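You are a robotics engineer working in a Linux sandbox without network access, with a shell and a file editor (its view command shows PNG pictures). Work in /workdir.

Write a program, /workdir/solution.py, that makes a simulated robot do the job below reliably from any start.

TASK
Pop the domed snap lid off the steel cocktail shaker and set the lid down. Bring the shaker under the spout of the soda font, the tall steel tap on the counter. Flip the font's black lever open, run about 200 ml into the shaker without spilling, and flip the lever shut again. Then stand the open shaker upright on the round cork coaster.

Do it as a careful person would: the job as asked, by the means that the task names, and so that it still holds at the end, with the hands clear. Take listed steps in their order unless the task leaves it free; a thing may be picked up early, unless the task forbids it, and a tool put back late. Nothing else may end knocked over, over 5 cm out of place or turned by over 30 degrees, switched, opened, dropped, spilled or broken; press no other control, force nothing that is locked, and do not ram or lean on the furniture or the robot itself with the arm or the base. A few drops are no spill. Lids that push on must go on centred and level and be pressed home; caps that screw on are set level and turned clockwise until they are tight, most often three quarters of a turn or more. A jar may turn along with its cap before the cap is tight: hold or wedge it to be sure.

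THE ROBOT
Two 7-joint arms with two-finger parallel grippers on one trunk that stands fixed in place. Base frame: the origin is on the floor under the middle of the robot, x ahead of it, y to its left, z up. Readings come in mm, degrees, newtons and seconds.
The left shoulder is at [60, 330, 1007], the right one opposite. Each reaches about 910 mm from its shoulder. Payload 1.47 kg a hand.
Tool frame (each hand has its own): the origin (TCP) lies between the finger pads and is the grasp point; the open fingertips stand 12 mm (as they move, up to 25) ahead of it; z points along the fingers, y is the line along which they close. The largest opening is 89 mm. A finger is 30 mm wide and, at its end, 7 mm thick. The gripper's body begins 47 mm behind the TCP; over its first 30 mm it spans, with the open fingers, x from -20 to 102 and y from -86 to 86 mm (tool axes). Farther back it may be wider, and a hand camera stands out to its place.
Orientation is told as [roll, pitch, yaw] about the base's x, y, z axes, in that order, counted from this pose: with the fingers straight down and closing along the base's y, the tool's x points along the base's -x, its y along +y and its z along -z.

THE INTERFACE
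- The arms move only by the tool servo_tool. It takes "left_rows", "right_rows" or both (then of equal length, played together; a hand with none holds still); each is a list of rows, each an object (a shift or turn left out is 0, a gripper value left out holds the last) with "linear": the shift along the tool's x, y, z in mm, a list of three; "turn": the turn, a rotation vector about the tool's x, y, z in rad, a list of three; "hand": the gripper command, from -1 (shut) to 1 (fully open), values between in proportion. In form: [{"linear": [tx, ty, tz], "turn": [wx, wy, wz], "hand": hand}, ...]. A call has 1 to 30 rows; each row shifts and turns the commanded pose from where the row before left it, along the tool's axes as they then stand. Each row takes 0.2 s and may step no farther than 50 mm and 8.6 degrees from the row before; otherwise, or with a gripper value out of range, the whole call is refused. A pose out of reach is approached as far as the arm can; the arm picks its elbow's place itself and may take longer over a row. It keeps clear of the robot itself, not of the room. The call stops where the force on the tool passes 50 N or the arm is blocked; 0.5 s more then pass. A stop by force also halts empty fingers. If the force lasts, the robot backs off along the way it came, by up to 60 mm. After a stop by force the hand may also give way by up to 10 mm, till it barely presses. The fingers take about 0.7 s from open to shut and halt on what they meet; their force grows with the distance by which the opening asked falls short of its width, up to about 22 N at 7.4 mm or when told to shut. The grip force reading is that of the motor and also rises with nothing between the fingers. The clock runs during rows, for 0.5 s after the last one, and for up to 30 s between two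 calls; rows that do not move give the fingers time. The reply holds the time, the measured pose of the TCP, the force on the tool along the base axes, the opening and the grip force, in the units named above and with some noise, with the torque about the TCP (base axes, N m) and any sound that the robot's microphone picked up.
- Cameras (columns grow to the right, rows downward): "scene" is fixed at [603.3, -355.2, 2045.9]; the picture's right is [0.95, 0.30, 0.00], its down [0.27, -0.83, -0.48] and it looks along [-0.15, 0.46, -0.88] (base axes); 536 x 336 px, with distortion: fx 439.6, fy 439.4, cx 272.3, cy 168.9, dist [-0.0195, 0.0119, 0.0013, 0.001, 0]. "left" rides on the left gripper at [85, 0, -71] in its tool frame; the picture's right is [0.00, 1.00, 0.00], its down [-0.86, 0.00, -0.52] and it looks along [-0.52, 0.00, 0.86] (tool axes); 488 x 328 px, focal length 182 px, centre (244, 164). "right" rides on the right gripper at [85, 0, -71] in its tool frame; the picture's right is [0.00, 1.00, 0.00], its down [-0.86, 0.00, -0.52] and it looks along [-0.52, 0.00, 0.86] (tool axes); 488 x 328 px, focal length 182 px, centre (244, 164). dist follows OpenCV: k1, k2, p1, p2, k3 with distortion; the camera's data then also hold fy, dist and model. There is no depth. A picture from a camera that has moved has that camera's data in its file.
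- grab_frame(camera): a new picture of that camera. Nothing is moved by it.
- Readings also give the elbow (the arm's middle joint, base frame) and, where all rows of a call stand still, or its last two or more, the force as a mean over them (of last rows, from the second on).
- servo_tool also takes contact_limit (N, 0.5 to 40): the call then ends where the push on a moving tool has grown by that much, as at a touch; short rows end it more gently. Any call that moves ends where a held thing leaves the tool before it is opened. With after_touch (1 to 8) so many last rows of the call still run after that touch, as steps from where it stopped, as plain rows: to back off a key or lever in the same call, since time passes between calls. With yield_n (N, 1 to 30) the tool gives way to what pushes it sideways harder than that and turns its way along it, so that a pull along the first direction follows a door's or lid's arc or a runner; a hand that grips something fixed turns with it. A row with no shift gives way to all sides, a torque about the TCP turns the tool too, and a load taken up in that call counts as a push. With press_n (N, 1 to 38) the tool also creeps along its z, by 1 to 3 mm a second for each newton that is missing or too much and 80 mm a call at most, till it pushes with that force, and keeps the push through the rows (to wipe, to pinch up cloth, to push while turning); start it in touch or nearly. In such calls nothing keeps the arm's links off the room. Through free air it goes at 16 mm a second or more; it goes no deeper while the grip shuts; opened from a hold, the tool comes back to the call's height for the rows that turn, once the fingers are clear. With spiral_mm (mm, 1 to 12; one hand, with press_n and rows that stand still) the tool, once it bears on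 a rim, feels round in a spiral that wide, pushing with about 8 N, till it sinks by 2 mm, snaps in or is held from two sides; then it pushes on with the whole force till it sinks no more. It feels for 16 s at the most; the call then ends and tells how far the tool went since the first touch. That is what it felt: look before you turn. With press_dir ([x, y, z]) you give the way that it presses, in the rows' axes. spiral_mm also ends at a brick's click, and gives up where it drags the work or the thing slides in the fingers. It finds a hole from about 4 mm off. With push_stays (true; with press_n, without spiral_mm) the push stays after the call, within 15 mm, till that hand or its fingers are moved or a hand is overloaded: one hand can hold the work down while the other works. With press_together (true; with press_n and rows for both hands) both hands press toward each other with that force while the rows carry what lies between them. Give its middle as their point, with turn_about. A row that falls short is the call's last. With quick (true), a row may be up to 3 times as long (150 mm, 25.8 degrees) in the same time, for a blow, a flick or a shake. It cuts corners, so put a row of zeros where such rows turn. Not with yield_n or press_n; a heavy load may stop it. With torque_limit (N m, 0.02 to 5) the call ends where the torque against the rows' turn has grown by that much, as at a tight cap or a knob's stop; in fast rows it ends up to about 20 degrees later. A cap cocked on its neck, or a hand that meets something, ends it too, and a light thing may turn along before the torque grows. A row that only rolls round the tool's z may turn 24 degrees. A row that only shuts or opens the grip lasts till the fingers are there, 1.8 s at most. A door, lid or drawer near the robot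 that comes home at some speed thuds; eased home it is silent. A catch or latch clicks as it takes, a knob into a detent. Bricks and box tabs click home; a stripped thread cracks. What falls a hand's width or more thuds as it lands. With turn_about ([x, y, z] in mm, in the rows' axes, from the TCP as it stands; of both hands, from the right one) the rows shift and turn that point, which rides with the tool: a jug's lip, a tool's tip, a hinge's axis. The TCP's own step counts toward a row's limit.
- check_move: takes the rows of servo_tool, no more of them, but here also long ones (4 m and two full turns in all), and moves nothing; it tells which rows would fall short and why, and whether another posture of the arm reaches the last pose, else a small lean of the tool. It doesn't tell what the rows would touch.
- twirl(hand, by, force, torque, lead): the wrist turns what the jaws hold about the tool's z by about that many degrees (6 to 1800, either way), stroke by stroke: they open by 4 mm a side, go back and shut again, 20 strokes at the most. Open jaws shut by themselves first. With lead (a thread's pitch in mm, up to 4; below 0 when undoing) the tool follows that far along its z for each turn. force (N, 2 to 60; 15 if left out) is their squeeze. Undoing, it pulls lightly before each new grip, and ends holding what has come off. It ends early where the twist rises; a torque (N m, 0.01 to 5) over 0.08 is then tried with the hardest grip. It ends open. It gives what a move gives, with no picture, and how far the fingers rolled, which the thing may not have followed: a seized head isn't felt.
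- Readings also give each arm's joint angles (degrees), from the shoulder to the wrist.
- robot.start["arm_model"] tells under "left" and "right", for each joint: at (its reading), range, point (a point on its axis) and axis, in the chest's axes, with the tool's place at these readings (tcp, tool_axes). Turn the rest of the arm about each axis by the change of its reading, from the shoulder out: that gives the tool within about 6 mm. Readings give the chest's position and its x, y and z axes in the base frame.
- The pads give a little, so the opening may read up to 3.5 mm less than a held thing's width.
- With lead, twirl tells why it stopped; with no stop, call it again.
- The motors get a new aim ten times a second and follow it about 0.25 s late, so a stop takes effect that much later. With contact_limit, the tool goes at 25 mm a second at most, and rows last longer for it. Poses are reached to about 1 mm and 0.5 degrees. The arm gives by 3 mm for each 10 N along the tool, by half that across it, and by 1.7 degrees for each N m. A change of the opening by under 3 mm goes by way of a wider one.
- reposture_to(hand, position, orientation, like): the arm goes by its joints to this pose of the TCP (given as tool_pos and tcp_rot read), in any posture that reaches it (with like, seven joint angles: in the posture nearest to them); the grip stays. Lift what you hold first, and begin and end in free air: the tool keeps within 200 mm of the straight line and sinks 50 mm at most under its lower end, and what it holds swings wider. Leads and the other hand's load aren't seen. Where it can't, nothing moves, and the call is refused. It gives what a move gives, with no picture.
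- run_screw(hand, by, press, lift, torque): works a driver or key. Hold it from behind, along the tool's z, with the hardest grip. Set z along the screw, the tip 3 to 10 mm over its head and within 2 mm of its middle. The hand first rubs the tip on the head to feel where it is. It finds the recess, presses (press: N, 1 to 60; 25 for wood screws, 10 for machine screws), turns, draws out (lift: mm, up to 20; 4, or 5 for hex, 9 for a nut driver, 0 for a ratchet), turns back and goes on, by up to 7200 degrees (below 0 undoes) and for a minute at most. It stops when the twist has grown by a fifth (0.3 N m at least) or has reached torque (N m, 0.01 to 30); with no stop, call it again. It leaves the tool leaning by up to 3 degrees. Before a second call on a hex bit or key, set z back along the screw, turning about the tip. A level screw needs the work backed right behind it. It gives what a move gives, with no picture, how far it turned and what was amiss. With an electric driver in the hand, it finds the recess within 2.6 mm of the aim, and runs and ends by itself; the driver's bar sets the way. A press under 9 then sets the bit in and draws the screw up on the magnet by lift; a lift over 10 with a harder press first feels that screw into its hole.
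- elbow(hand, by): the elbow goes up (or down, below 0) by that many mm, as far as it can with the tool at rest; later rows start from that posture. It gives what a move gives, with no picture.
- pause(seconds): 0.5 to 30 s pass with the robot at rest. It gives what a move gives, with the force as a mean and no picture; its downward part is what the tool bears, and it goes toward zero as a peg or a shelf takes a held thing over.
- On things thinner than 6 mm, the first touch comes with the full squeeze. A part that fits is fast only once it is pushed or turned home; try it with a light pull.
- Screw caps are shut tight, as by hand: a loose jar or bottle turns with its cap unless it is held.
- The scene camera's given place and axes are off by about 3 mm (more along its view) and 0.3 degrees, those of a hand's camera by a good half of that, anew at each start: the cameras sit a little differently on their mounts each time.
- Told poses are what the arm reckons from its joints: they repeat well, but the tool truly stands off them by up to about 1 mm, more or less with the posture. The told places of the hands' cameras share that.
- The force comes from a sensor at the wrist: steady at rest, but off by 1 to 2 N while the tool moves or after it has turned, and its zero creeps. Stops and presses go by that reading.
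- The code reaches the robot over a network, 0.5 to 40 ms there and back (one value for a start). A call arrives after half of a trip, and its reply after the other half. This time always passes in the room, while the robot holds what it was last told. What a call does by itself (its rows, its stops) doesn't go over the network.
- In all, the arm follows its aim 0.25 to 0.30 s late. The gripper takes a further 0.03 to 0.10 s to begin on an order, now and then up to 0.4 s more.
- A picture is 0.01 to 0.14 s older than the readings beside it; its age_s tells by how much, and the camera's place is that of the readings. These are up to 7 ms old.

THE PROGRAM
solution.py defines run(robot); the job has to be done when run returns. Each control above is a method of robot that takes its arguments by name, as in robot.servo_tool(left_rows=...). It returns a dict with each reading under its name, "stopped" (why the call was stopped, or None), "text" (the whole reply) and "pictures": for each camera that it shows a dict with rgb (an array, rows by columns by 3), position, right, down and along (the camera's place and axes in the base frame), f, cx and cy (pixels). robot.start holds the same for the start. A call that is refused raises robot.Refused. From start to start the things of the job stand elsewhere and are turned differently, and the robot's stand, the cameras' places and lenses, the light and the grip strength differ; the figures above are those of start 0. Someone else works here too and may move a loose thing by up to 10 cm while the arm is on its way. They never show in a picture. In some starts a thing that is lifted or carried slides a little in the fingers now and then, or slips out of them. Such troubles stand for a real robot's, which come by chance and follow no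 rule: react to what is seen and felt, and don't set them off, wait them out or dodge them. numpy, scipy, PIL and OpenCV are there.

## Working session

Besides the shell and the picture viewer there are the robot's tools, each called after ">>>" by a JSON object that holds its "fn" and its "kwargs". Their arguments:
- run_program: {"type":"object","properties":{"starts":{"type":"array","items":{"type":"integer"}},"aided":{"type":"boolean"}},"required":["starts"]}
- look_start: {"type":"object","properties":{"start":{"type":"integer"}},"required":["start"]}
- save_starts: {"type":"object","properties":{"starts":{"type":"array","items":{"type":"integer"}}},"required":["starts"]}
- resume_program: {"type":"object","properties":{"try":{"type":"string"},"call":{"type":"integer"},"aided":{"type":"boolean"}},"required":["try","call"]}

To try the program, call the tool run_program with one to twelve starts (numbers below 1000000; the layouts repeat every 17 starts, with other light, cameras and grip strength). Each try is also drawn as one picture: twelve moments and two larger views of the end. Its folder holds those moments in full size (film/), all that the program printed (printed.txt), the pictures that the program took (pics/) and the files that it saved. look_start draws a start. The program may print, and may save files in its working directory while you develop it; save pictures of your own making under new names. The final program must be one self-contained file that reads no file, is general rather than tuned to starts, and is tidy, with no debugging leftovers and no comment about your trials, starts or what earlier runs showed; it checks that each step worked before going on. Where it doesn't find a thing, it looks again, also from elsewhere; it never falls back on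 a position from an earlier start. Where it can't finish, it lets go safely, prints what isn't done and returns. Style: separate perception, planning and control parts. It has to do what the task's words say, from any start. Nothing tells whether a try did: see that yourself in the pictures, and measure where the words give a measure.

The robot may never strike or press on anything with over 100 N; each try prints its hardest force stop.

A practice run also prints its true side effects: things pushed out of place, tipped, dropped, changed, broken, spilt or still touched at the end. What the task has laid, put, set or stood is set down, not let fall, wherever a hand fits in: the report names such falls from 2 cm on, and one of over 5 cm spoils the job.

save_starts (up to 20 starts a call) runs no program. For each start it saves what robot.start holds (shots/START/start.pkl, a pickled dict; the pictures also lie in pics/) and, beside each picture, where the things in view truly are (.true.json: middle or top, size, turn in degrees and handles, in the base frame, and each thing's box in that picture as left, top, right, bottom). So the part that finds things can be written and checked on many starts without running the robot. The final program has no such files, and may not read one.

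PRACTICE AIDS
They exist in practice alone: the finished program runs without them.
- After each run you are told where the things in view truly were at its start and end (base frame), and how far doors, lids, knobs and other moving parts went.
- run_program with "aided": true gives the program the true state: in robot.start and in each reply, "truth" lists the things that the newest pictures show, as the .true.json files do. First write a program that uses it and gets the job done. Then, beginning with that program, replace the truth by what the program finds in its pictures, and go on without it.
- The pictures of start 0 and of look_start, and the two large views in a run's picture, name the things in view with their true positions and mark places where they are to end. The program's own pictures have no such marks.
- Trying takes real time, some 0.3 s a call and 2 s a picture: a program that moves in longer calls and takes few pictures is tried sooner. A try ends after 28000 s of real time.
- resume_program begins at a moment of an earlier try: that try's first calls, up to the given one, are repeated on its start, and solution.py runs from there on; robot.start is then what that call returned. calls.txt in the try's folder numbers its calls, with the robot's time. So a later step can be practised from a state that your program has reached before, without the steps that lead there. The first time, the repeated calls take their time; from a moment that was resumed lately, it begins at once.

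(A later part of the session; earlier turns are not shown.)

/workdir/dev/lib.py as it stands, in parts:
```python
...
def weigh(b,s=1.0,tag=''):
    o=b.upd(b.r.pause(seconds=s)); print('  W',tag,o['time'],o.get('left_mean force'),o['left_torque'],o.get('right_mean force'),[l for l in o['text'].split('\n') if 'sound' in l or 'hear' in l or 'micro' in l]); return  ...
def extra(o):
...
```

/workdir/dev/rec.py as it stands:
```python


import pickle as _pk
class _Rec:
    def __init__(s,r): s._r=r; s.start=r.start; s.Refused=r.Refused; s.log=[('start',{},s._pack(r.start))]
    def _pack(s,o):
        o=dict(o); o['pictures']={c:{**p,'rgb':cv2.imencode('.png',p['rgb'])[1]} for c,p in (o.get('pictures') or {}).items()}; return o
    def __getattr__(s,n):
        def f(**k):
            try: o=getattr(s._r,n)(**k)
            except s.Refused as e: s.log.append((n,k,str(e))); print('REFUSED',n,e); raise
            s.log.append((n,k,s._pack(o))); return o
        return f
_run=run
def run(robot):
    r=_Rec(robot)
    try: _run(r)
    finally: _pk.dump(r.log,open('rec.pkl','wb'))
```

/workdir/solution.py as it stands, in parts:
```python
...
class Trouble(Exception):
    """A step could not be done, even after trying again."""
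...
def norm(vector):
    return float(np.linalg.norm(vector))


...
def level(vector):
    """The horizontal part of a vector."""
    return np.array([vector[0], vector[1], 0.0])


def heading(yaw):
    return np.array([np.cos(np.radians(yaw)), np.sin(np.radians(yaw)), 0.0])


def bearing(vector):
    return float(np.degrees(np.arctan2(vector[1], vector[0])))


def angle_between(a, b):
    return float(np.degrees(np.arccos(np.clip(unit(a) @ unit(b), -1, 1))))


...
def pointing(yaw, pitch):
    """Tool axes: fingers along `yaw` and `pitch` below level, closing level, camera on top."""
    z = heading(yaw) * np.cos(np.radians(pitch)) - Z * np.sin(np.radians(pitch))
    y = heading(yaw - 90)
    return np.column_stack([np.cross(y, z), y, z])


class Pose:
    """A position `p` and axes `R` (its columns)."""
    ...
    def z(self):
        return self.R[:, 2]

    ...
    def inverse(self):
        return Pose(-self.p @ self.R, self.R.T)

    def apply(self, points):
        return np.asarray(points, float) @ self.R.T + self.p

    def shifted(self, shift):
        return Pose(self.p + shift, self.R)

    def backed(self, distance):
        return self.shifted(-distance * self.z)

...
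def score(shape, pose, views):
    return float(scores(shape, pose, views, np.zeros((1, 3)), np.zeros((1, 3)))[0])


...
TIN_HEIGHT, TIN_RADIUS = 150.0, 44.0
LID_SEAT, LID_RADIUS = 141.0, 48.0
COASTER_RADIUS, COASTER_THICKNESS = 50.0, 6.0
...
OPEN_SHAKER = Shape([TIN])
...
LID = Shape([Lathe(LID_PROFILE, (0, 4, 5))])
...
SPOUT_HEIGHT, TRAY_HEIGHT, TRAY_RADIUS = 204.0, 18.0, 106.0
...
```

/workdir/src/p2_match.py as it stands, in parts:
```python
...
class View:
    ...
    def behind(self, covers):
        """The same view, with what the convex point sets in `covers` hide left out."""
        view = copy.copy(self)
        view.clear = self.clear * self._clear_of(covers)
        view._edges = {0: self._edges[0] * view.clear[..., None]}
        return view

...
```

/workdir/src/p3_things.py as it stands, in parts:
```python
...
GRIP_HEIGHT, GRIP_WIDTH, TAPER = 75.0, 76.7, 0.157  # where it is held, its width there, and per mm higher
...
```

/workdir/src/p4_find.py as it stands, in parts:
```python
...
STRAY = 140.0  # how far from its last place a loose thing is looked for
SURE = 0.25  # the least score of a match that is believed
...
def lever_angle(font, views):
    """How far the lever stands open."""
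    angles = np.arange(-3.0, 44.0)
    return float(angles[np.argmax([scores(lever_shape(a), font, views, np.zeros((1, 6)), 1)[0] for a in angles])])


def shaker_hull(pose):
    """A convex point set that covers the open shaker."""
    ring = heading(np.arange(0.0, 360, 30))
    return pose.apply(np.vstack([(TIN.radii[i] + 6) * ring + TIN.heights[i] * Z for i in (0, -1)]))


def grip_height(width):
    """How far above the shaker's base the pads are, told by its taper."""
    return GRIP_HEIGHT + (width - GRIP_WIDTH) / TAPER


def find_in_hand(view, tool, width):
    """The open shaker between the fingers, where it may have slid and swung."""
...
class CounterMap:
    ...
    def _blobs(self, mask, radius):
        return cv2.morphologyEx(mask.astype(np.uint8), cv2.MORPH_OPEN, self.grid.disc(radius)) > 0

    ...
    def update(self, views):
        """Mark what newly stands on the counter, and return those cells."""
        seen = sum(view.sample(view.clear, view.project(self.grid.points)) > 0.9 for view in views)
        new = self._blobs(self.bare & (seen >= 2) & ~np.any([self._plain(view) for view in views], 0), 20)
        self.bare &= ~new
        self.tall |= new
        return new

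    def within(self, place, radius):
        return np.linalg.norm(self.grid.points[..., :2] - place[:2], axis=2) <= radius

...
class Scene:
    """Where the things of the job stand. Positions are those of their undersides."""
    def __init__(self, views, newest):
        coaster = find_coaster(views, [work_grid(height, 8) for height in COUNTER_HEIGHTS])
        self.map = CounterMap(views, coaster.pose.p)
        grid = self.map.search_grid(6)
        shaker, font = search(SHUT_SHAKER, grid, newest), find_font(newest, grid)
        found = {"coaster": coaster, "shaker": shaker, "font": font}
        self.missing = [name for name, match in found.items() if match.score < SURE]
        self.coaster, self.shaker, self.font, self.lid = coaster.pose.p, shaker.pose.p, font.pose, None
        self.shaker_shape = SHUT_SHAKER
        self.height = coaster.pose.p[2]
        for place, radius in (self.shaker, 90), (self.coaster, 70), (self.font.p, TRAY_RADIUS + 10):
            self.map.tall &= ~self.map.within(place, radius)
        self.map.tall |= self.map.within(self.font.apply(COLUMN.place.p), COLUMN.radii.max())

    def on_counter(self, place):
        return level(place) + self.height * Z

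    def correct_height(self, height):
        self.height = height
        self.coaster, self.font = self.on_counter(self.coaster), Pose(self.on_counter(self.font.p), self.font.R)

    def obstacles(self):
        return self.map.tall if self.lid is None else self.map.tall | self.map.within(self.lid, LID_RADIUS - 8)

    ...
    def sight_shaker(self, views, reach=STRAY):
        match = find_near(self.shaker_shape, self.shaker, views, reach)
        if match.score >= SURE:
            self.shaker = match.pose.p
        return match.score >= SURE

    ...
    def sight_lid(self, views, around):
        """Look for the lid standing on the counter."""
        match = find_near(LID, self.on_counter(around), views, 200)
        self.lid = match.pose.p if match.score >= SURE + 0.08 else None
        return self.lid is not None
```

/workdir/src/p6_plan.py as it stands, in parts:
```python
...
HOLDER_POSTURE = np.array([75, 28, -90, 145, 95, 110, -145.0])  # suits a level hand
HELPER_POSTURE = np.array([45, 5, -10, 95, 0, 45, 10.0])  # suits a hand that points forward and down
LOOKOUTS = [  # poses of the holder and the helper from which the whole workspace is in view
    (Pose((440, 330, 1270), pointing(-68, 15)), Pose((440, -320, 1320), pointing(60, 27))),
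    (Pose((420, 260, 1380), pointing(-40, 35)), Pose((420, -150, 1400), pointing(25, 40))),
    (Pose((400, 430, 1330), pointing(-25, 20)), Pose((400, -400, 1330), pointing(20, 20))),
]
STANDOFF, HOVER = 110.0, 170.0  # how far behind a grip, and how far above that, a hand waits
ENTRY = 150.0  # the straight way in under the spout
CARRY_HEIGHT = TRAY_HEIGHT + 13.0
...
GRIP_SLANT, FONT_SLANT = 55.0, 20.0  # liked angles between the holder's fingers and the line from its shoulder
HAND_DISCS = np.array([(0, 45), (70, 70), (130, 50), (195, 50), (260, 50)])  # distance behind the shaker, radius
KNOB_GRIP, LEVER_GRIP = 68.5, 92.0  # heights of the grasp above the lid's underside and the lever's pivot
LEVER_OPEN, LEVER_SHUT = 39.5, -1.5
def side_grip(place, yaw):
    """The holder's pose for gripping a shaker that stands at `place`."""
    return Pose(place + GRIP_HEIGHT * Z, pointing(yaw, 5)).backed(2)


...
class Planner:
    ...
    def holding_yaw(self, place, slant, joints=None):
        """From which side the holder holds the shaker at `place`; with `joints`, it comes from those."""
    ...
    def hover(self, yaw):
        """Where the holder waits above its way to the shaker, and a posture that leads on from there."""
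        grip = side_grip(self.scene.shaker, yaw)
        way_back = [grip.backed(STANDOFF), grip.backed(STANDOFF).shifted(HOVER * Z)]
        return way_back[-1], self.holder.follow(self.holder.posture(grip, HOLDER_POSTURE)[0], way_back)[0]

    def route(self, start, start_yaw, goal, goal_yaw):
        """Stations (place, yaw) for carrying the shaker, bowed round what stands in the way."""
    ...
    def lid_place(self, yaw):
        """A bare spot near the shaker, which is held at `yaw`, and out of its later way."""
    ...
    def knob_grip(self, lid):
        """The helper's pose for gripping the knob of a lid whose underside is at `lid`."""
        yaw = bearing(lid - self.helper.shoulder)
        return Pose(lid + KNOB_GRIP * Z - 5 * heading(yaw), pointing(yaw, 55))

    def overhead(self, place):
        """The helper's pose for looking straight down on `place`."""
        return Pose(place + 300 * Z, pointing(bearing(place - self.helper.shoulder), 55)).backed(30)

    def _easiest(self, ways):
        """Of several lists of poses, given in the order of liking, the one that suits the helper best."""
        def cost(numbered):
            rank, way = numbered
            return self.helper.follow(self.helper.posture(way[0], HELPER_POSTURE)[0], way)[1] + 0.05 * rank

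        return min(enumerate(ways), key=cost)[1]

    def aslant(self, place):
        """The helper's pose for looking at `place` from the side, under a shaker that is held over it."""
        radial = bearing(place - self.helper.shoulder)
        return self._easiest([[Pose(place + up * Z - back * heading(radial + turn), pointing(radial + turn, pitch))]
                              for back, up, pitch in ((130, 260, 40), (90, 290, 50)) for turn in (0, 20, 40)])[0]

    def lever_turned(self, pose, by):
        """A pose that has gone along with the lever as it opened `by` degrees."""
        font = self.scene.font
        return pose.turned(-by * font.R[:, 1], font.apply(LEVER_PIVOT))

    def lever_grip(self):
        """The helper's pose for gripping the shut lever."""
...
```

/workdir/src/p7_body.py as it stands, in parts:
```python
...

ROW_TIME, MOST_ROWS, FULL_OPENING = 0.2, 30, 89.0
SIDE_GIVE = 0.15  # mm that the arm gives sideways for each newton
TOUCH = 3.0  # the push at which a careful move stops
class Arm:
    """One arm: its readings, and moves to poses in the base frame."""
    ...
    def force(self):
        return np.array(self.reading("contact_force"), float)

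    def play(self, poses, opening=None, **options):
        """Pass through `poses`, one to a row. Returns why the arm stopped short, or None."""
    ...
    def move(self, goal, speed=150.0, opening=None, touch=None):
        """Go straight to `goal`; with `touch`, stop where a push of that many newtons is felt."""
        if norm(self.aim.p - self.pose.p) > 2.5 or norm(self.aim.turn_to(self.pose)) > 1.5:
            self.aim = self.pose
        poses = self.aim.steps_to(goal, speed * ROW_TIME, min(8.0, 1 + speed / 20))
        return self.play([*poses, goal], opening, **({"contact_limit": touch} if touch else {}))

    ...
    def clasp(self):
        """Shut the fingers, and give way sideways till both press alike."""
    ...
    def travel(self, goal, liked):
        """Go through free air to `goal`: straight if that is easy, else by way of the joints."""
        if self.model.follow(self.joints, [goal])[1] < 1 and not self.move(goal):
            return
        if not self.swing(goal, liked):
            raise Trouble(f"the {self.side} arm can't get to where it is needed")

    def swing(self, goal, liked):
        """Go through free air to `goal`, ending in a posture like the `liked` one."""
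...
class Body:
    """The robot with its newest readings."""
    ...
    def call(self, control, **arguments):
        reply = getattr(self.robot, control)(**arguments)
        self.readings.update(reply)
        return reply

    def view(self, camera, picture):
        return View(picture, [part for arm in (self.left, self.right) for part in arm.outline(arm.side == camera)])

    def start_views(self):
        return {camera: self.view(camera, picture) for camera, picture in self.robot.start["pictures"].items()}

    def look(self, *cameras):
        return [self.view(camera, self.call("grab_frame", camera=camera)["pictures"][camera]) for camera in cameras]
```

View /workdir/view/m.png

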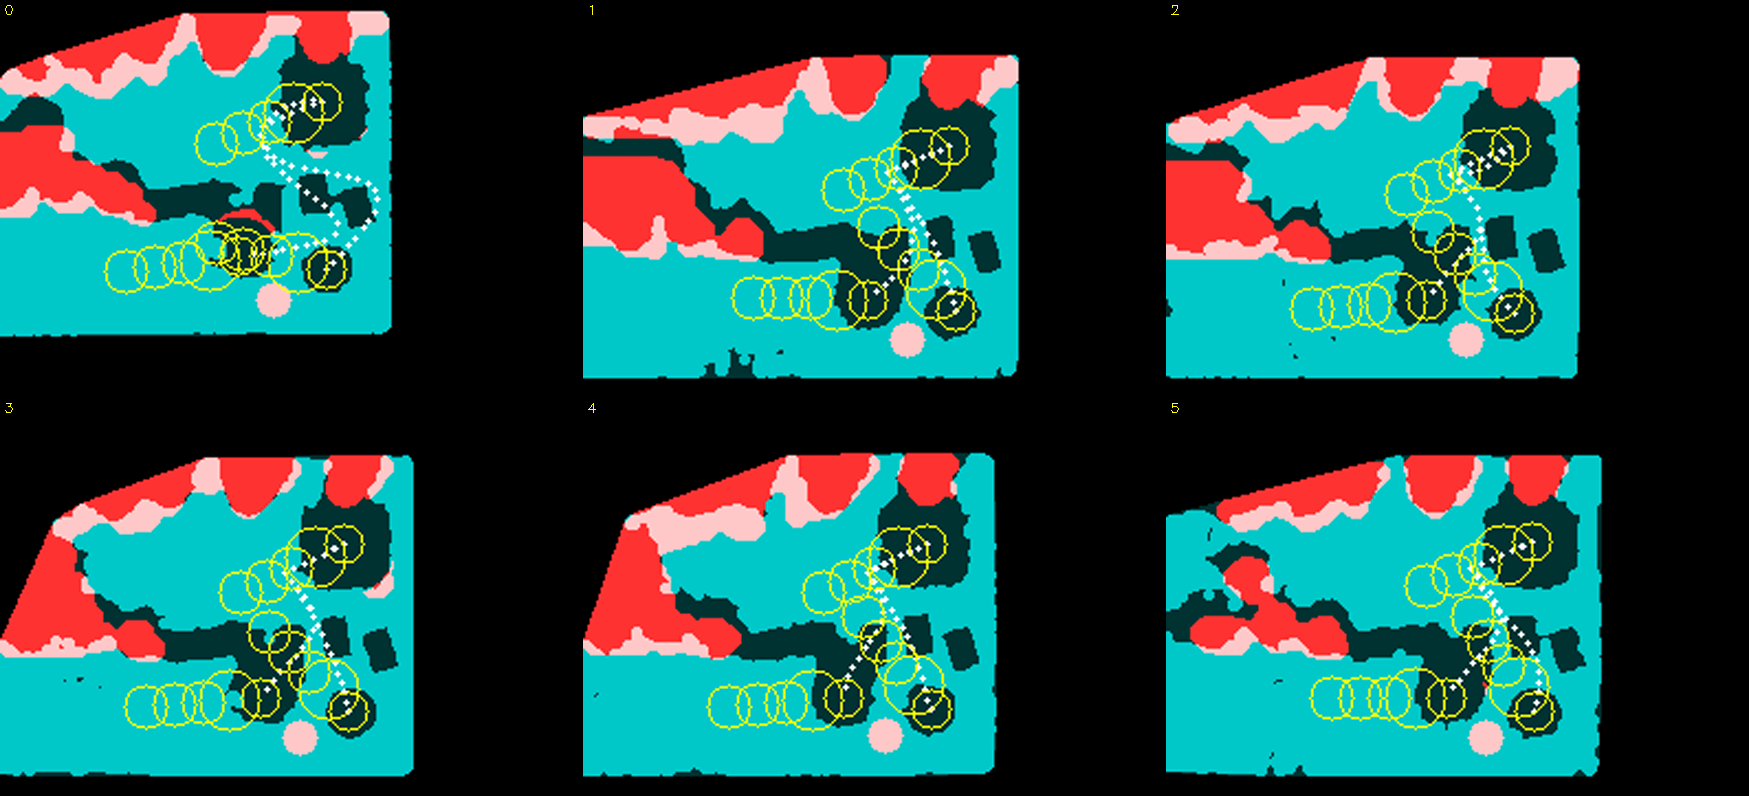

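```bash
cd /workdir; python3 - <<'E'
p='src/p4_find.py'; s=open(p).read()
s=s.replace('''        for place, radius in (self.shaker, 90), (self.coaster, 70), (self.font.p, TRAY_RADIUS + 10):
            self.map.tall &= ~self.map.within(place, radius)
''','''        self.map.clear([(self.shaker, 90), (self.coaster, 70), (self.font.p, TRAY_RADIUS + 10)])
''')
s=s.replace('''    def within(self''','''    def clear(self, discs):
        """Take known things, given as (place, radius), off the map of tall things."""
        self.tall = self._blobs(self.tall & ~np.any([self.within(*disc) for disc in discs], 0), 22)

    def within(self''')
s=s.replace("self.map.within(self.lid, LID_RADIUS - 8)","self.map.within(self.lid, LID_RADIUS / 2)")
open(p,'w').write(s)
p='src/p6_plan.py'; s=open(p).read()
a=s.index('        radial = bearing(place - self.helper.shoulder)\n        return self._easiest([[Pose'); b=s.index('    def lever_turned')
s=s[:a]+'''        yaws = bearing(place - self.helper.shoulder) + np.array([60, 80, 40, 20])
        return self._easiest([[Pose(place + 290 * Z - 130 * heading(yaw), pointing(yaw, 45))] for yaw in yaws])[0]

'''+s[b:]
s=s.replace("HAND_DISCS = np.array([(0, 45), (70, 70), (130, 50), (195, 50), (260, 50)])","HAND_DISCS = np.array([(0, 45), (70, 60), (130, 45), (195, 45), (260, 45)])")
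open(p,'w').write(s)
E
python3 dev/w2.py
cat > src/p8_hands.py <<'E'
# ======================================================================================
# Control: the two hands
# ======================================================================================

TRIES = 4


class Holder:
    """The hand that grips the shaker from the side and carries it upright."""

    def __init__(self, body, scene, planner):
        self.body, self.arm, self.scene, self.planner = body, body.left, scene, planner
        self.seat = None  # the shaker's pose in the tool frame, when the fingers were `width` apart
        self.width = self.first_width = 0.0
        self.sight_error = np.zeros(3)

    @property
    def yaw(self):
        return bearing(self.arm.aim.z)

    @property
    def holds(self):
        return self.seat is not None and self.arm.width > GRIP_WIDTH - 12

    @property
    def shaker(self):
        """The held shaker's pose; its taper tells how far it has slid since it was last seen."""
        slide = (self.arm.width - self.width) / TAPER if self.holds else 0.0
        return self.arm.pose @ self.seat @ Pose(-slide * Z)

    def slipped(self):
        return abs(self.arm.width - self.width) > 0.35

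    def tool_for(self, place, yaw):
        """The tool's pose that has the held shaker upright at `place`."""
        axes = pointing(yaw, np.clip(np.degrees(np.arctan2(-self.seat.z[2], self.seat.z[0])), -4, 30))
        return Pose(place - axes @ self.seat.p, axes)

    def close_in(self, yaw, distances=(STANDOFF, STANDOFF / 2, 0)):
        """Go round the standing shaker, looking on the way, and grip it. False if it isn't where it was."""
        for distance in distances:
            expected = self.scene.shaker
            stop = self.arm.move(side_grip(expected, yaw).backed(distance), touch=TOUCH)
            seen = self.body.sight(self.scene.sight_shaker, "left", "right")
            if stop or not seen or norm(self.scene.shaker - expected) > (25 if distance == STANDOFF else 8):
                return False
            if distance == STANDOFF:
                self.arm.move(side_grip(self.scene.shaker, yaw).backed(distance), touch=TOUCH)
        if abs(self.arm.grip(0) - GRIP_WIDTH) > 2.5:
            self.arm.grip(FULL_OPENING)
            return False
        self.width = self.first_width = self.arm.width
        tool = self.arm.pose
        across = tool.R[:, 1]
        axis = level(self.scene.shaker - across * (across @ (self.scene.shaker - tool.p - GRIP_HEIGHT * -Z)))
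        self.seat = tool.inverse() @ Pose(axis + (tool.p[2] - grip_height(self.width)) * Z)
        return True

    def back_off(self):
        """Take the open fingers back, out of the shaker's reach."""
        ahead = (self.scene.shaker - self.arm.aim.p) @ heading(self.yaw)
        self.arm.move(self.arm.aim.backed(np.clip(STANDOFF - ahead, 0, STANDOFF + 20)), speed=80)

    def see_shaker(self):
        """The held shaker's pose in the tool frame, as the hand's camera shows it."""
        for _ in range(2):
            match = find_in_hand(*self.body.look("left"), self.arm.pose, self.arm.width)
            if match.score >= SURE:
                return self.arm.pose.inverse() @ match.pose
        raise Trouble("the open shaker can't be made out in the hand")

    def calibrate(self):
        """Learn the camera's mounting error while the shaker still sits as it was gripped."""
        self.sight_error = np.clip(self.see_shaker().p - self.seat.p, -6, 6)

    def inspect(self):
        seen = self.see_shaker()
        self.seat, self.width = seen.shifted(-self.sight_error), self.arm.width

    def lift(self):
        """Have the shaker upright at carrying height, whatever it has done in the fingers."""
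        for _ in range(2 * TRIES):
            if not self.holds:
                self.regrip(self.scene.footing(self.shaker.p))
            self.inspect()
            askew = angle_between(self.seat.z, side_grip(0 * Z, 0).R[2]) > 7
            slid = abs(self.width - self.first_width) / TAPER > 20
            self.arm.move(self.tool_for(self.scene.on_counter(self.shaker.p) + CARRY_HEIGHT * Z, self.yaw), speed=40)
            if self.slipped():
                continue
            if not (askew or slid):
                return
            footing = self.scene.footing(self.shaker.p)
            self.arm.move(self.tool_for(self.scene.on_counter(footing) + CARRY_HEIGHT * Z, self.yaw), touch=TOUCH)
            if self.put_down(footing):
                self.regrip(footing)
        raise Trouble("the shaker won't stay in the hand")

    def regrip(self, place):
        """Let go of the shaker, which stands at or near `place`, and grip it anew."""
        self.seat, self.scene.shaker = None, place
        self.arm.grip(FULL_OPENING)
        for _ in range(TRIES):
            self.back_off()
            if self.body.sight(self.scene.sight_shaker, "left", "right"):
                self.scene.shaker[2] = self.scene.footing(self.scene.shaker)[2]
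                if self.close_in(self.yaw):
                    return
        raise Trouble("the shaker can't be gripped again")

    def carry(self, goal, yaw):
        """Take the shaker over the spot `goal`, minding the grip after every stride."""
        for _ in range(3 * TRIES):
            for place, turn in self.planner.route(self.scene.on_counter(self.shaker.p), self.yaw, goal, yaw):
                if self.arm.move(self.tool_for(place + CARRY_HEIGHT * Z, turn), touch=TOUCH) or self.slipped():
                    break
            else:
                return
            self.lift()
        raise Trouble("the shaker can't be carried on")

    def put_down(self, place):
        """Lower the shaker till it stands on `place`, and open the fingers. False if it stops above."""
        for _ in range(3):
            touched = self.arm.move(self.tool_for(place - 10 * Z, self.yaw), speed=10, touch=TOUCH)
            if not self.holds or (touched or self.slipped()) and self.shaker.p[2] < place[2] + 5:
                self.scene.shaker, self.seat = level(self.shaker.p) + place[2] * Z, None
                self.arm.grip(FULL_OPENING)
                return True
        return False


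class Helper:
    """The hand that looks on, pops the lid and works the lever."""

    KNOB_OPENING, KNOB_WIDTHS, LEVER_WIDTHS = 60.0, (28, 42), (15, 29)

    def __init__(self, body, scene, planner):
        self.body, self.arm, self.scene, self.planner = body, body.right, scene, planner
        self.lever_grip = None

    def go(self, goal):
        self.arm.travel(goal, HELPER_POSTURE)

    @property
    def has_lid(self):
        return self.KNOB_WIDTHS[0] < self.arm.width < self.KNOB_WIDTHS[1]

    def take_lid(self, lid):
        """From above, grip the knob of the lid whose underside is at `lid`."""
        grip = self.planner.knob_grip(lid)
        self.arm.move(grip.shifted(40 * Z), opening=self.KNOB_OPENING)
        if not self.arm.move(grip, touch=TOUCH) or self.arm.pose.p[2] < grip.p[2] + 4:
            self.arm.clasp()
        return self.has_lid

    def put_lid_down(self, place):
        """Carry the lid over `place` and lower it till it stands. False if it left the fingers before."""
        grip = self.planner.knob_grip(place)
        over = Pose(level(grip.p) + max(self.arm.aim.p[2], grip.p[2] + 30) * Z, grip.R)
        if self.arm.move(over, speed=120) or self.arm.move(grip.shifted(30 * Z), speed=120) or not self.has_lid:
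            return False
        for _ in range(3):
            if self.arm.move(grip.shifted(-10 * Z), speed=15, touch=TOUCH - 1) and self.arm.pose.p[2] < grip.p[2] + 20:
                break
        return self.has_lid

    def rise(self):
        """Open the fingers and lift them clear."""
        self.arm.grip(self.KNOB_OPENING)
        height = max(self.arm.aim.p[2] + 40, self.scene.height + 290)
        self.arm.move(Pose(level(self.arm.aim.p) + height * Z, self.arm.aim.R))
        self.arm.grip(FULL_OPENING)

    def face_lever(self):
        """Wait in front of the lever, and place the font more exactly from there."""
        self.go(self.planner.lever_grip().backed(STANDOFF))
        if not self.body.sight(self.scene.sight_font, "right", "left"):
            raise Trouble("the font can't be made out from close by")

    def take_lever(self, angle=0.0):
        """Grip the lever, which stands open by `angle`."""
        for _ in range(TRIES):
            grip = self.planner.lever_turned(self.planner.lever_grip(), angle)
            self.arm.move(grip.backed(STANDOFF), opening=FULL_OPENING)
            if not self.arm.move(grip, touch=TOUCH) and self.LEVER_WIDTHS[0] < self.arm.clasp() < self.LEVER_WIDTHS[1]:
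                self.lever_grip = self.planner.lever_turned(self.arm.aim, -angle)
                return
            self.leave_lever()
            self.face_lever()
        raise Trouble("the lever can't be gripped")

    def flip(self, start, end):
        """Turn the gripped lever from one angle to another. Returns the time at which that was done."""
        self.arm.play([self.planner.lever_turned(self.lever_grip, angle) for angle in np.linspace(start, end, 6)[1:]])
        return self.body.time

    def leave_lever(self):
        self.lever_grip = None
        self.arm.grip(FULL_OPENING)
        self.arm.move(self.arm.aim.backed(STANDOFF))

    def see_lever_shut(self):
        """Look at the lever, and shut it if it isn't."""
        for _ in range(TRIES):
            angle = lever_angle(self.scene.font, self.body.look("right", "left"))
            if angle < 6:
                return
            self.take_lever(angle)
            self.flip(angle, LEVER_SHUT)
            self.leave_lever()
        raise Trouble("the lever won't shut")


E
cat > src/p9_job.py <<'E'
# ======================================================================================
# Control: the job
# ======================================================================================

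WANTED, SHORT = 200.0, 35.0  # ml: the amount, and how much less of it calls for more
FLOW = 36.0  # ml a second, counted from the end of one flip to the end of the other
ML_PER_NEWTON = 102.0
CALL_TIME, FLIP_TIME = 0.5, 1.55  # what a call adds to a pause, and how long a flip takes


class Job:
    def __init__(self, robot):
        self.body = Body(robot)
        self.scene = self.planner = self.holder = self.helper = None

    def steps(self):
        return [("find the shaker, the font and the coaster", self.survey),
                ("grip the shaker", self.grip_shaker),
                ("pop the lid off and set it down", self.remove_lid),
                ("bring the shaker under the spout", self.bring_to_spout),
                ("run the soda and shut the lever", self.fill),
                ("stand the shaker on the coaster", self.serve)]

    def survey(self):
        body = self.body
        views = list(body.start_views().values())
        for holder_pose, helper_pose in LOOKOUTS:
            body.right.swing(helper_pose, HELPER_POSTURE)
            body.left.swing(holder_pose, HOLDER_POSTURE)
            newest = body.look(*CAMERAS)
            views += newest
            scene = Scene(views, newest)
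            if not scene.missing:
                self.scene, self.planner = scene, Planner(scene, body.left.model, body.right.model)
                self.holder, self.helper = Holder(body, scene, self.planner), Helper(body, scene, self.planner)
                return
        raise Trouble("not found: " + ", ".join(scene.missing))

    def look_around(self, sight):
        """Take the helper to its lookouts until `sight` finds its thing."""
        for _, pose in LOOKOUTS:
            self.helper.go(pose)
            if sight(self.body.look(*CAMERAS)):
                return True
        return False

    def grip_shaker(self):
        scene, holder, arm = self.scene, self.holder, self.body.left
        for _ in range(TRIES + 1):
            self.helper.go(self.planner.overhead(scene.shaker))
            if not (self.body.sight(scene.sight_shaker, "left", "right")
                    or self.look_around(lambda views: scene.sight_shaker(views, 3 * STRAY))):
                raise Trouble("the shaker is nowhere to be seen")
            yaw, expected = self.planner.holding_yaw(scene.shaker, GRIP_SLANT), scene.shaker
            if not arm.swing(*self.planner.hover(yaw)):
                raise Trouble("the shaker is out of reach")
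            if self.body.sight(scene.sight_shaker, "left", "right") and norm(scene.shaker - expected) < 25:
                if holder.close_in(yaw):
                    scene.correct_height(holder.shaker.p[2])
                    return
                holder.back_off()
                arm.move(Pose(level(arm.aim.p) + (scene.height + GRIP_HEIGHT + HOVER + 10) * Z, arm.aim.R))
        raise Trouble("the shaker can't be gripped")

    def remove_lid(self):
        scene, holder, helper = self.scene, self.holder, self.helper
        scene.shaker = holder.shaker.p
        for _ in range(TRIES):
            place = self.planner.lid_place(holder.yaw)
            seated = scene.lid is None
            lid = scene.shaker + LID_SEAT * Z if seated else scene.lid
            set_down = False
            if helper.take_lid(lid):
                helper.arm.move(helper.arm.aim.shifted(30 * Z), speed=20)
                if holder.slipped():
                    helper.arm.move(helper.arm.aim.shifted((scene.height - holder.shaker.p[2]) * Z), speed=20)
                else:
                    set_down = helper.has_lid and helper.put_lid_down(place)
            helper.rise()
            helper.go(self.planner.overhead(place))
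            views = [view.behind([shaker_hull(holder.shaker)]) for view in self.body.look("right", "scene")]
            standing = scene.sight_lid(views, place)
            if set_down and standing:
                break
            if not standing:
                views = self.body.look("right")
                shut = score(LID, Pose(scene.shaker + LID_SEAT * Z), views)
                print("lid not standing", shut)
                if shut < SURE:
                    scene.map.update(self.body.look(*CAMERAS))
                    scene.map.clear([(scene.shaker, 60)])
                    break
        else:
            raise Trouble("the lid can't be got off and down")
        scene.shaker_shape = OPEN_SHAKER
        holder.calibrate()

    def bring_to_spout(self):
        scene, holder = self.scene, self.holder
        self.helper.face_lever()
        yaw = self.planner.holding_yaw(scene.font.p, FONT_SLANT, holder.arm.joints)
        holder.lift()
        holder.carry(scene.font.p - ENTRY * heading(yaw), yaw)
        holder.lift()
        self.body.sight(scene.sight_font, "right", "left")
        self.centre_under_spout(yaw)

    def centre_under_spout(self, yaw):
        scene, holder = self.scene, self.holder
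        for _ in range(TRIES):
            holder.carry(scene.font.p, yaw)
            holder.inspect()
            mouth = holder.shaker.apply(TIN_HEIGHT * Z)
            if norm(level(mouth - scene.font.p)) < 10 and abs(holder.shaker.p[2] - scene.height - CARRY_HEIGHT) < 6:
                return
            holder.lift()
        raise Trouble("the shaker's mouth can't be brought under the spout")

    def weigh(self, seconds):
        """What the holder bears over so many seconds, as ml of water."""
        return -self.body.call("pause", seconds=seconds)["left_mean force"][2] * ML_PER_NEWTON

    def run_soda(self, amount, weight):
        """Open the lever for about `amount` ml; shut it early if the weight doesn't grow. Returns the amount."""
        opened = self.helper.flip(0, LEVER_OPEN)
        try:
            shut_at = opened + amount / FLOW - FLIP_TIME
            if shut_at - self.body.time > 3.5 and self.weigh(2.0) < weight + 15 and not self.holder.slipped():
                shut_at = opened
            rest = shut_at - self.body.time - CALL_TIME
            if rest > 0 and self.holder.holds:
                self.weigh(max(rest, 0.5))
        finally:
            shut = self.helper.flip(LEVER_OPEN, LEVER_SHUT)
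        return (shut - opened) * FLOW

    def fill(self):
        holder, helper = self.holder, self.helper
        helper.take_lever()
        filled = 0.0
        for _ in range(TRIES + 2):
            before = self.weigh(12)
            if not holder.slipped():
                timed = self.run_soda(WANTED - filled, before)
                weighed = self.weigh(12) - before
                print("timed", round(timed), "weighed", round(weighed))
                filled += timed if holder.slipped() or abs(weighed - timed) < SHORT else weighed
            if filled > WANTED - SHORT:
                break
            if holder.slipped():
                holder.lift()
                self.centre_under_spout(holder.yaw)
        helper.leave_lever()
        helper.see_lever_shut()
        if filled <= WANTED - SHORT:
            raise Trouble(f"only about {filled:.0f} ml have run")

    def sight_coaster(self):
        """Find the coaster, which the shaker may partly hide."""
        shaker = self.holder.shaker if self.holder.holds else Pose(self.scene.shaker)

        def sight(views):
            return self.scene.sight_coaster([view.behind([shaker_hull(shaker)]) for view in views])

        if not (self.body.sight(sight, "right") or self.look_around(sight)):
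            raise Trouble("the coaster is nowhere to be seen")
        return self.scene.coaster

    def serve(self):
        scene, holder, helper = self.scene, self.holder, self.helper
        holder.lift()
        holder.carry(scene.font.p - ENTRY * heading(holder.yaw), holder.yaw)
        for _ in range(TRIES + 1):
            helper.go(self.planner.aslant(scene.coaster))
            coaster = self.sight_coaster()
            holder.carry(coaster, self.planner.holding_yaw(coaster, GRIP_SLANT, holder.arm.joints))
            holder.lift()
            if norm(self.sight_coaster() - scene.on_counter(holder.shaker.p)) > 6:
                continue
            if not holder.put_down(scene.coaster + COASTER_THICKNESS * Z):
                holder.lift()
                continue
            holder.back_off()
            if not self.body.sight(scene.sight_shaker, "left", "right"):
                raise Trouble("the shaker isn't seen standing")
            if norm(level(scene.shaker - self.sight_coaster())) < 12:
                holder.arm.move(holder.arm.aim.shifted(HOVER * Z))
                return
            holder.regrip(scene.shaker)
            holder.lift()
        raise Trouble("the shaker can't be set on the coaster")

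    def let_go(self):
        """Put down what is held, where it can stand, and take the hands away."""
        holder, helper = self.holder, self.helper
        if helper is None:
            return
        if helper.lever_grip is not None:
            helper.leave_lever()
        elif helper.has_lid:
            helper.arm.move(helper.arm.aim.shifted(-250 * Z), touch=TOUCH)
            helper.rise()
        if holder.holds:
            footing = self.scene.footing(holder.shaker.p)
            holder.arm.move(holder.arm.aim.shifted(level(footing - holder.shaker.p)), touch=TOUCH)
            holder.put_down(footing)
        holder.arm.grip(FULL_OPENING)
        holder.back_off()


def run(robot):
    job = Job(robot)
    steps = job.steps()
    for number, (_, step) in enumerate(steps):
        try:
            step()
        except (Trouble, robot.Refused) as trouble:
            job.let_go()
            print(f"Stopped: {trouble}. Not done: " + "; ".join(name for name, _ in steps[number:]) + ".")
            return
    print("Done: the filled shaker stands on the coaster.")
E
python3 - <<'E'
p='/workdir/src/p7_body.py'; s=open(p).read()
s=s.rstrip()+'''

    def sight(self, finder, *cameras):
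        """Whether `finder` succeeds with new pictures of these cameras or, failing that, of all."""
        return finder(self.look(*cameras)) or finder(self.look(*CAMERAS))


'''
s=s.replace('ROW_TIME, MOST_ROWS','CAMERAS = ("left", "right", "scene")\nROW_TIME, MOST_ROWS',1)
open(p,'w').write(s)
E
cat > dev/trace.py <<'E'


# ---- dev trace (to trace.txt)
_T=[]
def _f(v):
    if isinstance(v,Pose): return f"P({np.round(v.p,1).tolist()} z{np.round(v.z,2).tolist()})"
    if isinstance(v,Match): return f"M({_f(v.pose)},{v.score:.2f})"
    if isinstance(v,np.ndarray): return str(np.round(v,1).tolist()) if v.size<8 else 'arr'
    if isinstance(v,float): return f"{v:.1f}"
    if isinstance(v,(list,tuple)): return '['+','.join(map(_f,v[:4]))+']'
    if isinstance(v,(int,str,bool,np.bool_,type(None))): return str(v)[:90]
    return type(v).__name__
_D=[0]; _B=[None]
def _wrap(owner,name):
    fn=owner[name] if isinstance(owner,dict) else getattr(owner,name)
    def g(*a,**k):
        if isinstance(a[0],Job): _B[0]=a[0].body
        i=len(_T); _T.append(''); _D[0]+=1; r='EXC'; n0=len(_B[0].robot.log)-1 if _B[0] else 0
        try: r=fn(*a,**k); return r
        finally:
            _D[0]-=1; b=_B[0]
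            _T[i]=f"{'  '*_D[0]}{name}({','.join(map(_f,a[0 if isinstance(owner,dict) else 1:]))}) -> {_f(r)}  #{n0}-{len(b.robot.log)-1} t{b.time:.0f} w{b.left.width}/{b.right.width}"
    if isinstance(owner,dict): owner[name]=g
    else: setattr(owner,name,g)
for _c in (Job,Holder,Helper):
    for _n,_v in list(vars(_c).items()):
        if callable(_v) and _n[0]!='_' and _n not in('steps','slipped','tool_for'): _wrap(_c,_n)
for _n in ('holding_yaw','lid_place'): _wrap(Planner,_n)
for _n in ('find_near','find_coaster','find_font','find_in_hand','lever_angle','find_lid'):
    if _n in globals(): _wrap(globals(),_n)
_play=Arm.play
def _p(s,*a,**k):
    r=_play(s,*a,**k)
    if r: _T.append(f"{'  '*_D[0]}STOP {s.side} {r[:100]} at {_f(s.pose)} F{s.force.tolist()} #{len(s.body.robot.log)-1}")
    h=[l for l in s.body.readings['text'].split('\n') if l.startswith('heard')]
    if h: _T.append(f"{'  '*_D[0]}{h}")
    return r
Arm.play=_p
_run2=run
def run(robot):
    try: _run2(robot)
    finally: open('trace.txt','w').write('\n'.join(_T)+'\n')
E
cat > dev/mk.sh <<'E'
#!/bin/bash
cd /workdir
if [ "$1" = final ]; then cat src/p*.py > solution.py; else cat src/p*.py dev/rec.py dev/trace.py > solution.py; fi
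python3 -m py_compile solution.py && wc -l solution.py
E
dev/mk.sh
```

```text
4 [100. -50.   0.] yaws -83 -48 -123 strain 0.01 0.03 0.03 lid [260.  90. 898.] lever [   0.   70. -166.] aslant [   9. -130.  290.] [  0.  45. -86.] [ 60. -30. -50. 109.  22.  84. -82.] [  47.   48.  -53.   94.   95.  130. -136.] 0.4
7 [   0. -150.    0.] yaws -91 -68 -117 strain 0.03 0.02 0.01 lid [270.  75. 896.] lever [   0.   70. -169.] aslant [  -5. -130.  290.] [  0.  45. -92.] [ 31. -47. -38. 121.  18.  95. -84.] [  83.   42.  -70.  121.  108.  120. -136.] 0.4
11 [   0. -100.    0.] yaws -86 -65 -115 strain 0.20 0.10 0.01 lid [270.  80. 899.] lever [   0.   70. -167.] aslant [  14. -129.  290.] [  0.  45. -84.] [ 42. -43. -38. 119.  20.  93. -83.] [  85.   39.  -77.  128.  102.  123. -140.] 0.4
12 [   0. -100.    0.] yaws -96 -65 -115 strain 0.06 0.01 0.00 lid [270.  80. 902.] lever [   0.   70. -167.] aslant [  14. -129.  290.] [  0.  45. -84.] [ 42. -43. -38. 119.  20.  93. -83.] [  84.   36.  -75.  128.  100.  121. -140.] 0.4
13 [   0. -100.    0.] yaws -96 -65 -124 strain 0.06 0.00 0.00 lid [275.  75. 900.] lever [   0.   70. -167.] aslant [  14. -129.  290.] [ -0.  45. -84.] [ 43. -43. -39. 119.  20.  92. -83.] [  71.   43.  -66.  114.   98.  128. -140.] 0.4
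16 [   0. -150.    0.] yaws -90 -67 -117 strain 0.06 0.02 0.01 lid [270.  85. 900.] lever [   0.   70. -170.] aslant [  -1. -130.  290.] [  0.  45. -90.] [ 33. -47. -38. 120.  19.  95. -83.] [  85.   41.  -72.  122.  107.  121. -136.] 0.4
1497 solution.py
```

>>> {"fn": "run_program", "kwargs": {"starts": [0,8], "aided": true}}

```text
start 0: the program ran to its end; ended at 202 s after 121 calls; force stops 0; side effects: none; picture: runs/012_start0/film.png
truly, at the start (base frame, mm): cocktail shaker middle [360.0, 170.0, 975.0], turned -90.0 degrees; coaster middle [330.0, -30.0, 903.0], turned -90.0 degrees; shaker lid middle [360.0, 170.0, 1069.0], turned -90.0 degrees; guest card middle [470.0, -100.0, 900.0], turned 17.0 degrees
truly, at the end (base frame, mm): cocktail shaker middle [329.0, -26.0, 981.0], turned -125.0 degrees; coaster middle [330.0, -30.0, 903.0], turned -90.0 degrees; shaker lid middle [266.0, 86.0, 929.0], turned -86.0 degrees; guest card middle [480.0, 100.0, 900.0], turned -1.0 degrees; guest card middle [500.0, 0.0, 900.0], turned 8.0 degrees; guest card middle [470.0, -100.0, 900.0], turned 17.0 degrees; muddler middle [485.0, 300.0, 914.0], turned -82.0 degrees; soda font lever middle [765.0, -20.0, 1246.0], turned to 0.0 degrees (shut 0.0, open 40.0); drip tray grate middle [710.0, -20.0, 911.0], turned -90.0 degrees; soda font drip tray middle [710.0, -20.0, 909.0], turned -90.0 degrees
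truly, parts that move: soda font lever turns from 0 (shut) to 40 (open) degrees: 0 at the start, 0 to 40 on the way, 0 at the end; syrup pump slides from 0 (shut) to 20 (open) mm: -0 at the start, -0 to -0 on the way, -0 at the end
timed 202 weighed 234
Done: the filled shaker stands on the coaster.

start 8: the program ran to its end; ended at 97 s after 68 calls; force stops 0; side effects: none; picture: runs/012_start8/film.png
truly, at the start (base frame, mm): cocktail shaker middle [360.0, 170.0, 975.0], turned -90.0 degrees; coaster middle [330.0, -30.0, 903.0], turned -90.0 degrees; shaker lid middle [360.0, 170.0, 1069.0], turned -90.0 degrees; guest card middle [470.0, -100.0, 900.0], turned 17.0 degrees
truly, at the end (base frame, mm): cocktail shaker middle [360.0, 170.0, 975.0], turned -89.0 degrees; coaster middle [330.0, -30.0, 903.0], turned -90.0 degrees; shaker lid middle [360.0, 170.0, 1071.0], turned -93.0 degrees; muddler middle [485.0, 300.0, 914.0], turned -82.0 degrees; yellow-banded cup middle [490.0, 450.0, 941.0], turned -90.0 degrees; guest card middle [480.0, 100.0, 900.0], turned -1.0 degrees; guest card middle [500.0, 0.0, 900.0], turned 8.0 degrees; green-banded cup middle [515.0, 570.0, 941.0], turned -90.0 degrees; guest card middle [470.0, -100.0, 900.0], turned 17.0 degrees; red-banded cup middle [500.0, 700.0, 941.0], turned -90.0 degrees
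truly, parts that move: soda font lever turns from 0 (shut) to 40 (open) degrees: 0 at the start, 0 to 0 on the way, 0 at the end; syrup pump slides from 0 (shut) to 20 (open) mm: -0 at the start, -0 to -0 on the way, -0 at the end
Stopped: the lid can't be got off and down. Not done: pop the lid off and set it down; bring the shaker under the spout; run the soda and shut the lever; stand the shaker on the coaster.
```

```bash
cd /workdir; cut -c1-170 runs/012_start0/trace.txt; echo; cut -c1-170 runs/012_start8/trace.txt | sed -n '22,200p'
```

```text
survey() -> None  #0-7 t8 w88.8/88.8
  find_coaster([View,View,View,View],[Grid,Grid,Grid,Grid]) -> M(P([330.0, -28.0, 904.0] z[0.0, 0.0, 1.0]),0.71)  #7-7 t8 w88.8/88.8
  find_font([View,View,View],Grid) -> M(P([707.0, -15.0, 904.0] z[0.0, 0.0, 1.0]),0.39)  #7-7 t8 w88.8/88.8
grip_shaker() -> None  #7-25 t37 w78.8/88.8
  go(P([349.6, 156.3, 1228.6] z[0.29, 0.49, -0.82])) -> None  #7-8 t16 w88.8/88.8
  find_near(Shape,[358.4, 171.1, 904.0],[View,View],140.0) -> M(P([359.3, 171.1, 904.0] z[0.0, 0.0, 1.0]),0.59)  #10-10 t16 w88.8/88.8
  holding_yaw([359.3, 171.1, 904.0],55.0) -> -82.9  #10-10 t16 w88.8/88.8
  find_near(Shape,[359.3, 171.1, 904.0],[View,View],140.0) -> M(P([359.3, 171.1, 904.0] z[0.0, 0.0, 1.0]),0.49)  #14-14 t19 w88.8/88.8
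  close_in(-82.9) -> True  #14-25 t37 w78.8/88.8
    find_near(Shape,[359.3, 171.1, 904.0],[View,View],140.0) -> M(P([359.3, 171.1, 904.0] z[0.0, 0.0, 1.0]),0.46)  #17-17 t27 w88.8/88.8
    find_near(Shape,[359.3, 171.1, 904.0],[View,View],140.0) -> M(P([359.3, 171.1, 904.0] z[0.0, 0.0, 1.0]),0.47)  #21-21 t31 w88.8/88.8
    find_near(Shape,[359.3, 171.1, 904.0],[View,View],140.0) -> M(P([359.3, 170.2, 904.0] z[0.0, 0.0, 1.0]),0.48)  #24-24 t35 w88.8/88.8
remove_lid() -> None  #25-39 t56 w78.8/88.8
  lid_place(-82.9) -> [265.0, 85.0, 891.2]  #25-25 t37 w78.8/88.8
  take_lid([359.1, 170.2, 1032.2]) -> True  #25-28 t42 w78.8/35.6
  ['heard: pop']
  put_lid_down([265.0, 85.0, 891.2]) -> True  #29-32 t51 w78.8/35.6
    STOP right stopped in row 10 (right hand): the force on the tool changed by as much as was asked; the commanded at P([262.9, 80.4, 966.4] z[0.26, 0.51, -0.82]) F[0.0,
  rise() -> None  #32-35 t55 w78.8/88.8
  go(P([257.4, 69.6, 1215.8] z[0.25, 0.51, -0.82])) -> None  #35-36 t56 w78.8/88.8
  find_near(Shape,[265.0, 85.0, 891.2],[View,View],200) -> M(P([264.1, 87.1, 891.2] z[0.0, 0.0, 1.0]),0.68)  #38-38 t56 w78.8/88.8
  calibrate() -> None  #38-39 t56 w78.8/88.8
    see_shaker() -> P([-80.3, 1.2, 13.7] z[1.0, -0.0, -0.08])  #38-39 t56 w78.8/88.8
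      find_in_hand(View,P([359.3, 173.4, 979.4] z[0.12, -0.99, -0.09]),78.8) -> M(P([358.8, 166.7, 898.2] z[0.0, -0.01, 1.0]),0.68)  #39-39 t56 w78.8/88.8
bring_to_spout() -> None  #39-71 t103 w78.8/88.8
  face_lever() -> None  #39-42 t61 w78.8/88.8
    go(P([659.9, -51.2, 1290.6] z[0.89, 0.31, -0.34])) -> None  #39-40 t61 w78.8/88.8
  holding_yaw([716.0, -16.5, 891.2],20.0,[90.2, 35.5, -112.9, 158.4, 89.0, 123.1, -149.7]) -> -57.8  #42-42 t61 w78.8/88.8
  lift() -> None  #42-44 t64 w78.8/88.8
    inspect() -> None  #42-43 t61 w78.8/88.8
      see_shaker() -> P([-80.4, 1.5, 13.9] z[1.0, 0.0, -0.08])  #42-43 t61 w78.8/88.8
        find_in_hand(View,P([359.4, 173.5, 979.3] z[0.12, -0.99, -0.09]),78.8) -> M(P([358.6, 166.5, 898.0] z[0.0, -0.01, 1.0]),0.67)  #43-43 t61 w78.8/88.8
  carry([636.1, 110.5, 891.2],-57.8) -> None  #44-59 t90 w78.8/88.8
  lift() -> None  #59-61 t91 w78.8/88.8
    inspect() -> None  #59-60 t90 w78.8/88.8
      see_shaker() -> P([-80.5, 0.3, 13.8] z[1.0, 0.0, -0.08])  #59-60 t90 w78.8/88.8
        find_in_hand(View,P([634.4, 114.8, 1008.4] z[0.53, -0.84, -0.08]),78.8) -> M(P([637.8, 108.2, 927.0] z[0.0, 0.01, 1.0]),0.63)  #60-60 t90 w78.8/88.8
  centre_under_spout(-57.8) -> None  #63-71 t103 w78.8/88.8
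    carry([716.0, -16.0, 891.2],-57.8) -> None  #63-70 t103 w78.8/88.8
    inspect() -> None  #70-71 t103 w78.8/88.8
      see_shaker() -> P([-80.9, 0.2, 16.0] z[1.0, -0.0, -0.09])  #70-71 t103 w78.8/88.8
        find_in_hand(View,P([713.5, -13.7, 1008.7] z[0.53, -0.84, -0.08]),78.8) -> M(P([718.0, -22.1, 926.8] z[0.0, 0.01, 1.0]),0.63)  #71-71 t103 w78.8/88.8
fill() -> None  #71-84 t148 w78.8/88.8
  take_lever() -> None  #71-74 t111 w78.8/22.0
  weigh(12) -> 151.0  #74-75 t124 w78.8/22.0
  run_soda(200.0,151.0) -> 201.6  #75-79 t131 w78.8/22.0
    flip(0,39.5) -> 125.5  #75-76 t126 w78.8/22.0
    weigh(2.0) -> 296.8  #76-77 t128 w78.8/22.0
    weigh(0.9) -> 362.1  #77-78 t130 w78.8/22.0
    flip(39.5,-1.5) -> 131.1  #78-79 t131 w78.8/22.0
  weigh(12) -> 384.5  #79-80 t144 w78.8/22.0
  leave_lever() -> None  #80-82 t148 w78.8/88.8
  see_lever_shut() -> None  #82-84 t148 w78.8/88.8
    lever_angle(P([716.0, -16.0, 891.2] z[0.0, 0.0, 1.0]),[View,View]) -> -1.0  #84-84 t148 w78.8/88.8
serve() -> None  #84-121 t202 w88.8/88.8
  lift() -> None  #84-86 t149 w78.8/88.8
    inspect() -> None  #84-85 t148 w78.8/88.8
      see_shaker() -> P([-80.7, 0.3, 15.9] z[1.0, 0.0, -0.09])  #84-85 t148 w78.8/88.8
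        find_in_hand(View,P([713.7, -13.4, 1008.3] z[0.53, -0.84, -0.08]),78.8) -> M(P([718.1, -21.7, 926.6] z[0.0, 0.01, 1.0]),0.65)  #85-85 t148 w78.8/88.8
  carry([636.1, 111.0, 891.2],-57.8) -> None  #86-94 t162 w78.8/88.8
  go(P([370.6, -151.5, 1181.2] z[-0.22, 0.67, -0.71])) -> None  #94-95 t165 w78.8/88.8
  sight_coaster() -> [328.0, -28.5, 891.2]  #95-96 t165 w78.8/88.8
    find_coaster([View],[Grid]) -> M(P([328.0, -28.5, 891.2] z[0.0, 0.0, 1.0]),0.73)  #96-96 t165 w78.8/88.8
  holding_yaw([328.0, -28.5, 891.2],55.0,[75.4, 43.1, -80.9, 127.9, 135.7, 91.7, -122.4]) -> -118.2  #96-96 t165 w78.8/88.8
  carry([328.0, -28.5, 891.2],-118.2) -> None  #96-111 t191 w78.8/88.8
  lift() -> None  #111-113 t193 w78.8/88.8
    inspect() -> None  #111-112 t191 w78.8/88.8
      see_shaker() -> P([-80.9, 0.2, 15.1] z[1.0, 0.0, -0.08])  #111-112 t191 w78.8/88.8
        find_in_hand(View,P([329.5, -23.1, 1010.2] z[-0.47, -0.88, -0.09]),78.8) -> M(P([325.2, -29.8, 928.3] z[0.0, -0.01, 1.0]),0.61)  #112-112 t191 w78.8/88.8
  sight_coaster() -> [328.5, -28.5, 891.2]  #113-114 t193 w78.8/88.8
    find_coaster([View],[Grid]) -> M(P([328.5, -28.5, 891.2] z[0.0, 0.0, 1.0]),0.77)  #114-114 t193 w78.8/88.8
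  put_down([328.5, -28.5, 897.2]) -> True  #114-116 t197 w88.8/88.8
    STOP left stopped in row 15 (left hand): the force on the tool changed by as much as was asked; the commanded  at P([330.1, -22.8, 985.5] z[-0.47, -0.88, -0.08]) F[0.
  back_off() -> None  #116-117 t199 w88.8/88.8
  find_near(Shape,[329.2, -27.6, 897.2],[View,View],140.0) -> M(P([326.7, -23.0, 897.2] z[0.0, 0.0, 1.0]),0.34)  #119-119 t199 w88.8/88.8
  sight_coaster() -> [328.0, -28.0, 891.2]  #119-120 t199 w88.8/88.8
    find_coaster([View],[Grid]) -> M(P([328.0, -28.0, 891.2] z[0.0, 0.0, 1.0]),0.83)  #120-120 t199 w88.8/88.8

  rise() -> None  #39-42 t64 w77.6/88.8
  go(P([257.4, 69.6, 1213.9] z[0.25, 0.51, -0.82])) -> None  #42-43 t65 w77.6/88.8
  find_near(Shape,[265.0, 85.0, 889.3],[View,View],200) -> M(P([329.6, -26.4, 889.3] z[0.0, 0.0, 1.0]),0.41)  #45-45 t65 w77.6/88.8
  lid_place(-82.8) -> [265.0, 85.0, 889.3]  #45-45 t65 w77.6/88.8
  take_lid([329.6, -26.4, 889.3]) -> False  #45-48 t72 w77.6/0.0
  rise() -> None  #48-51 t76 w77.6/88.8
  go(P([257.4, 69.6, 1213.9] z[0.25, 0.51, -0.82])) -> None  #51-52 t78 w77.6/88.8
  find_near(Shape,[265.0, 85.0, 889.3],[View,View],200) -> M(P([329.0, -27.6, 889.3] z[0.0, 0.0, 1.0]),0.42)  #54-54 t78 w77.6/88.8
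  lid_place(-82.8) -> [265.0, 85.0, 889.3]  #54-54 t78 w77.6/88.8
  take_lid([329.0, -27.6, 889.3]) -> False  #54-57 t85 w77.6/0.0
  rise() -> None  #57-60 t89 w77.6/88.8
  go(P([257.4, 69.6, 1213.9] z[0.25, 0.51, -0.82])) -> None  #60-61 t91 w77.6/88.8
  find_near(Shape,[265.0, 85.0, 889.3],[View,View],200) -> M(P([394.6, 159.5, 889.3] z[0.0, 0.0, 1.0]),0.41)  #63-63 t91 w77.6/88.8
let_go() -> None  #63-68 t97 w88.8/88.8
  put_down([359.1, 171.2, 889.3]) -> True  #64-66 t94 w88.8/88.8
    STOP left stopped in row 3 (left hand): the force on the tool changed by as much as was asked; the commanded p at P([359.0, 173.9, 972.2] z[0.12, -0.99, -0.09]) F[0.0
  back_off() -> None  #67-68 t97 w88.8/88.8
```

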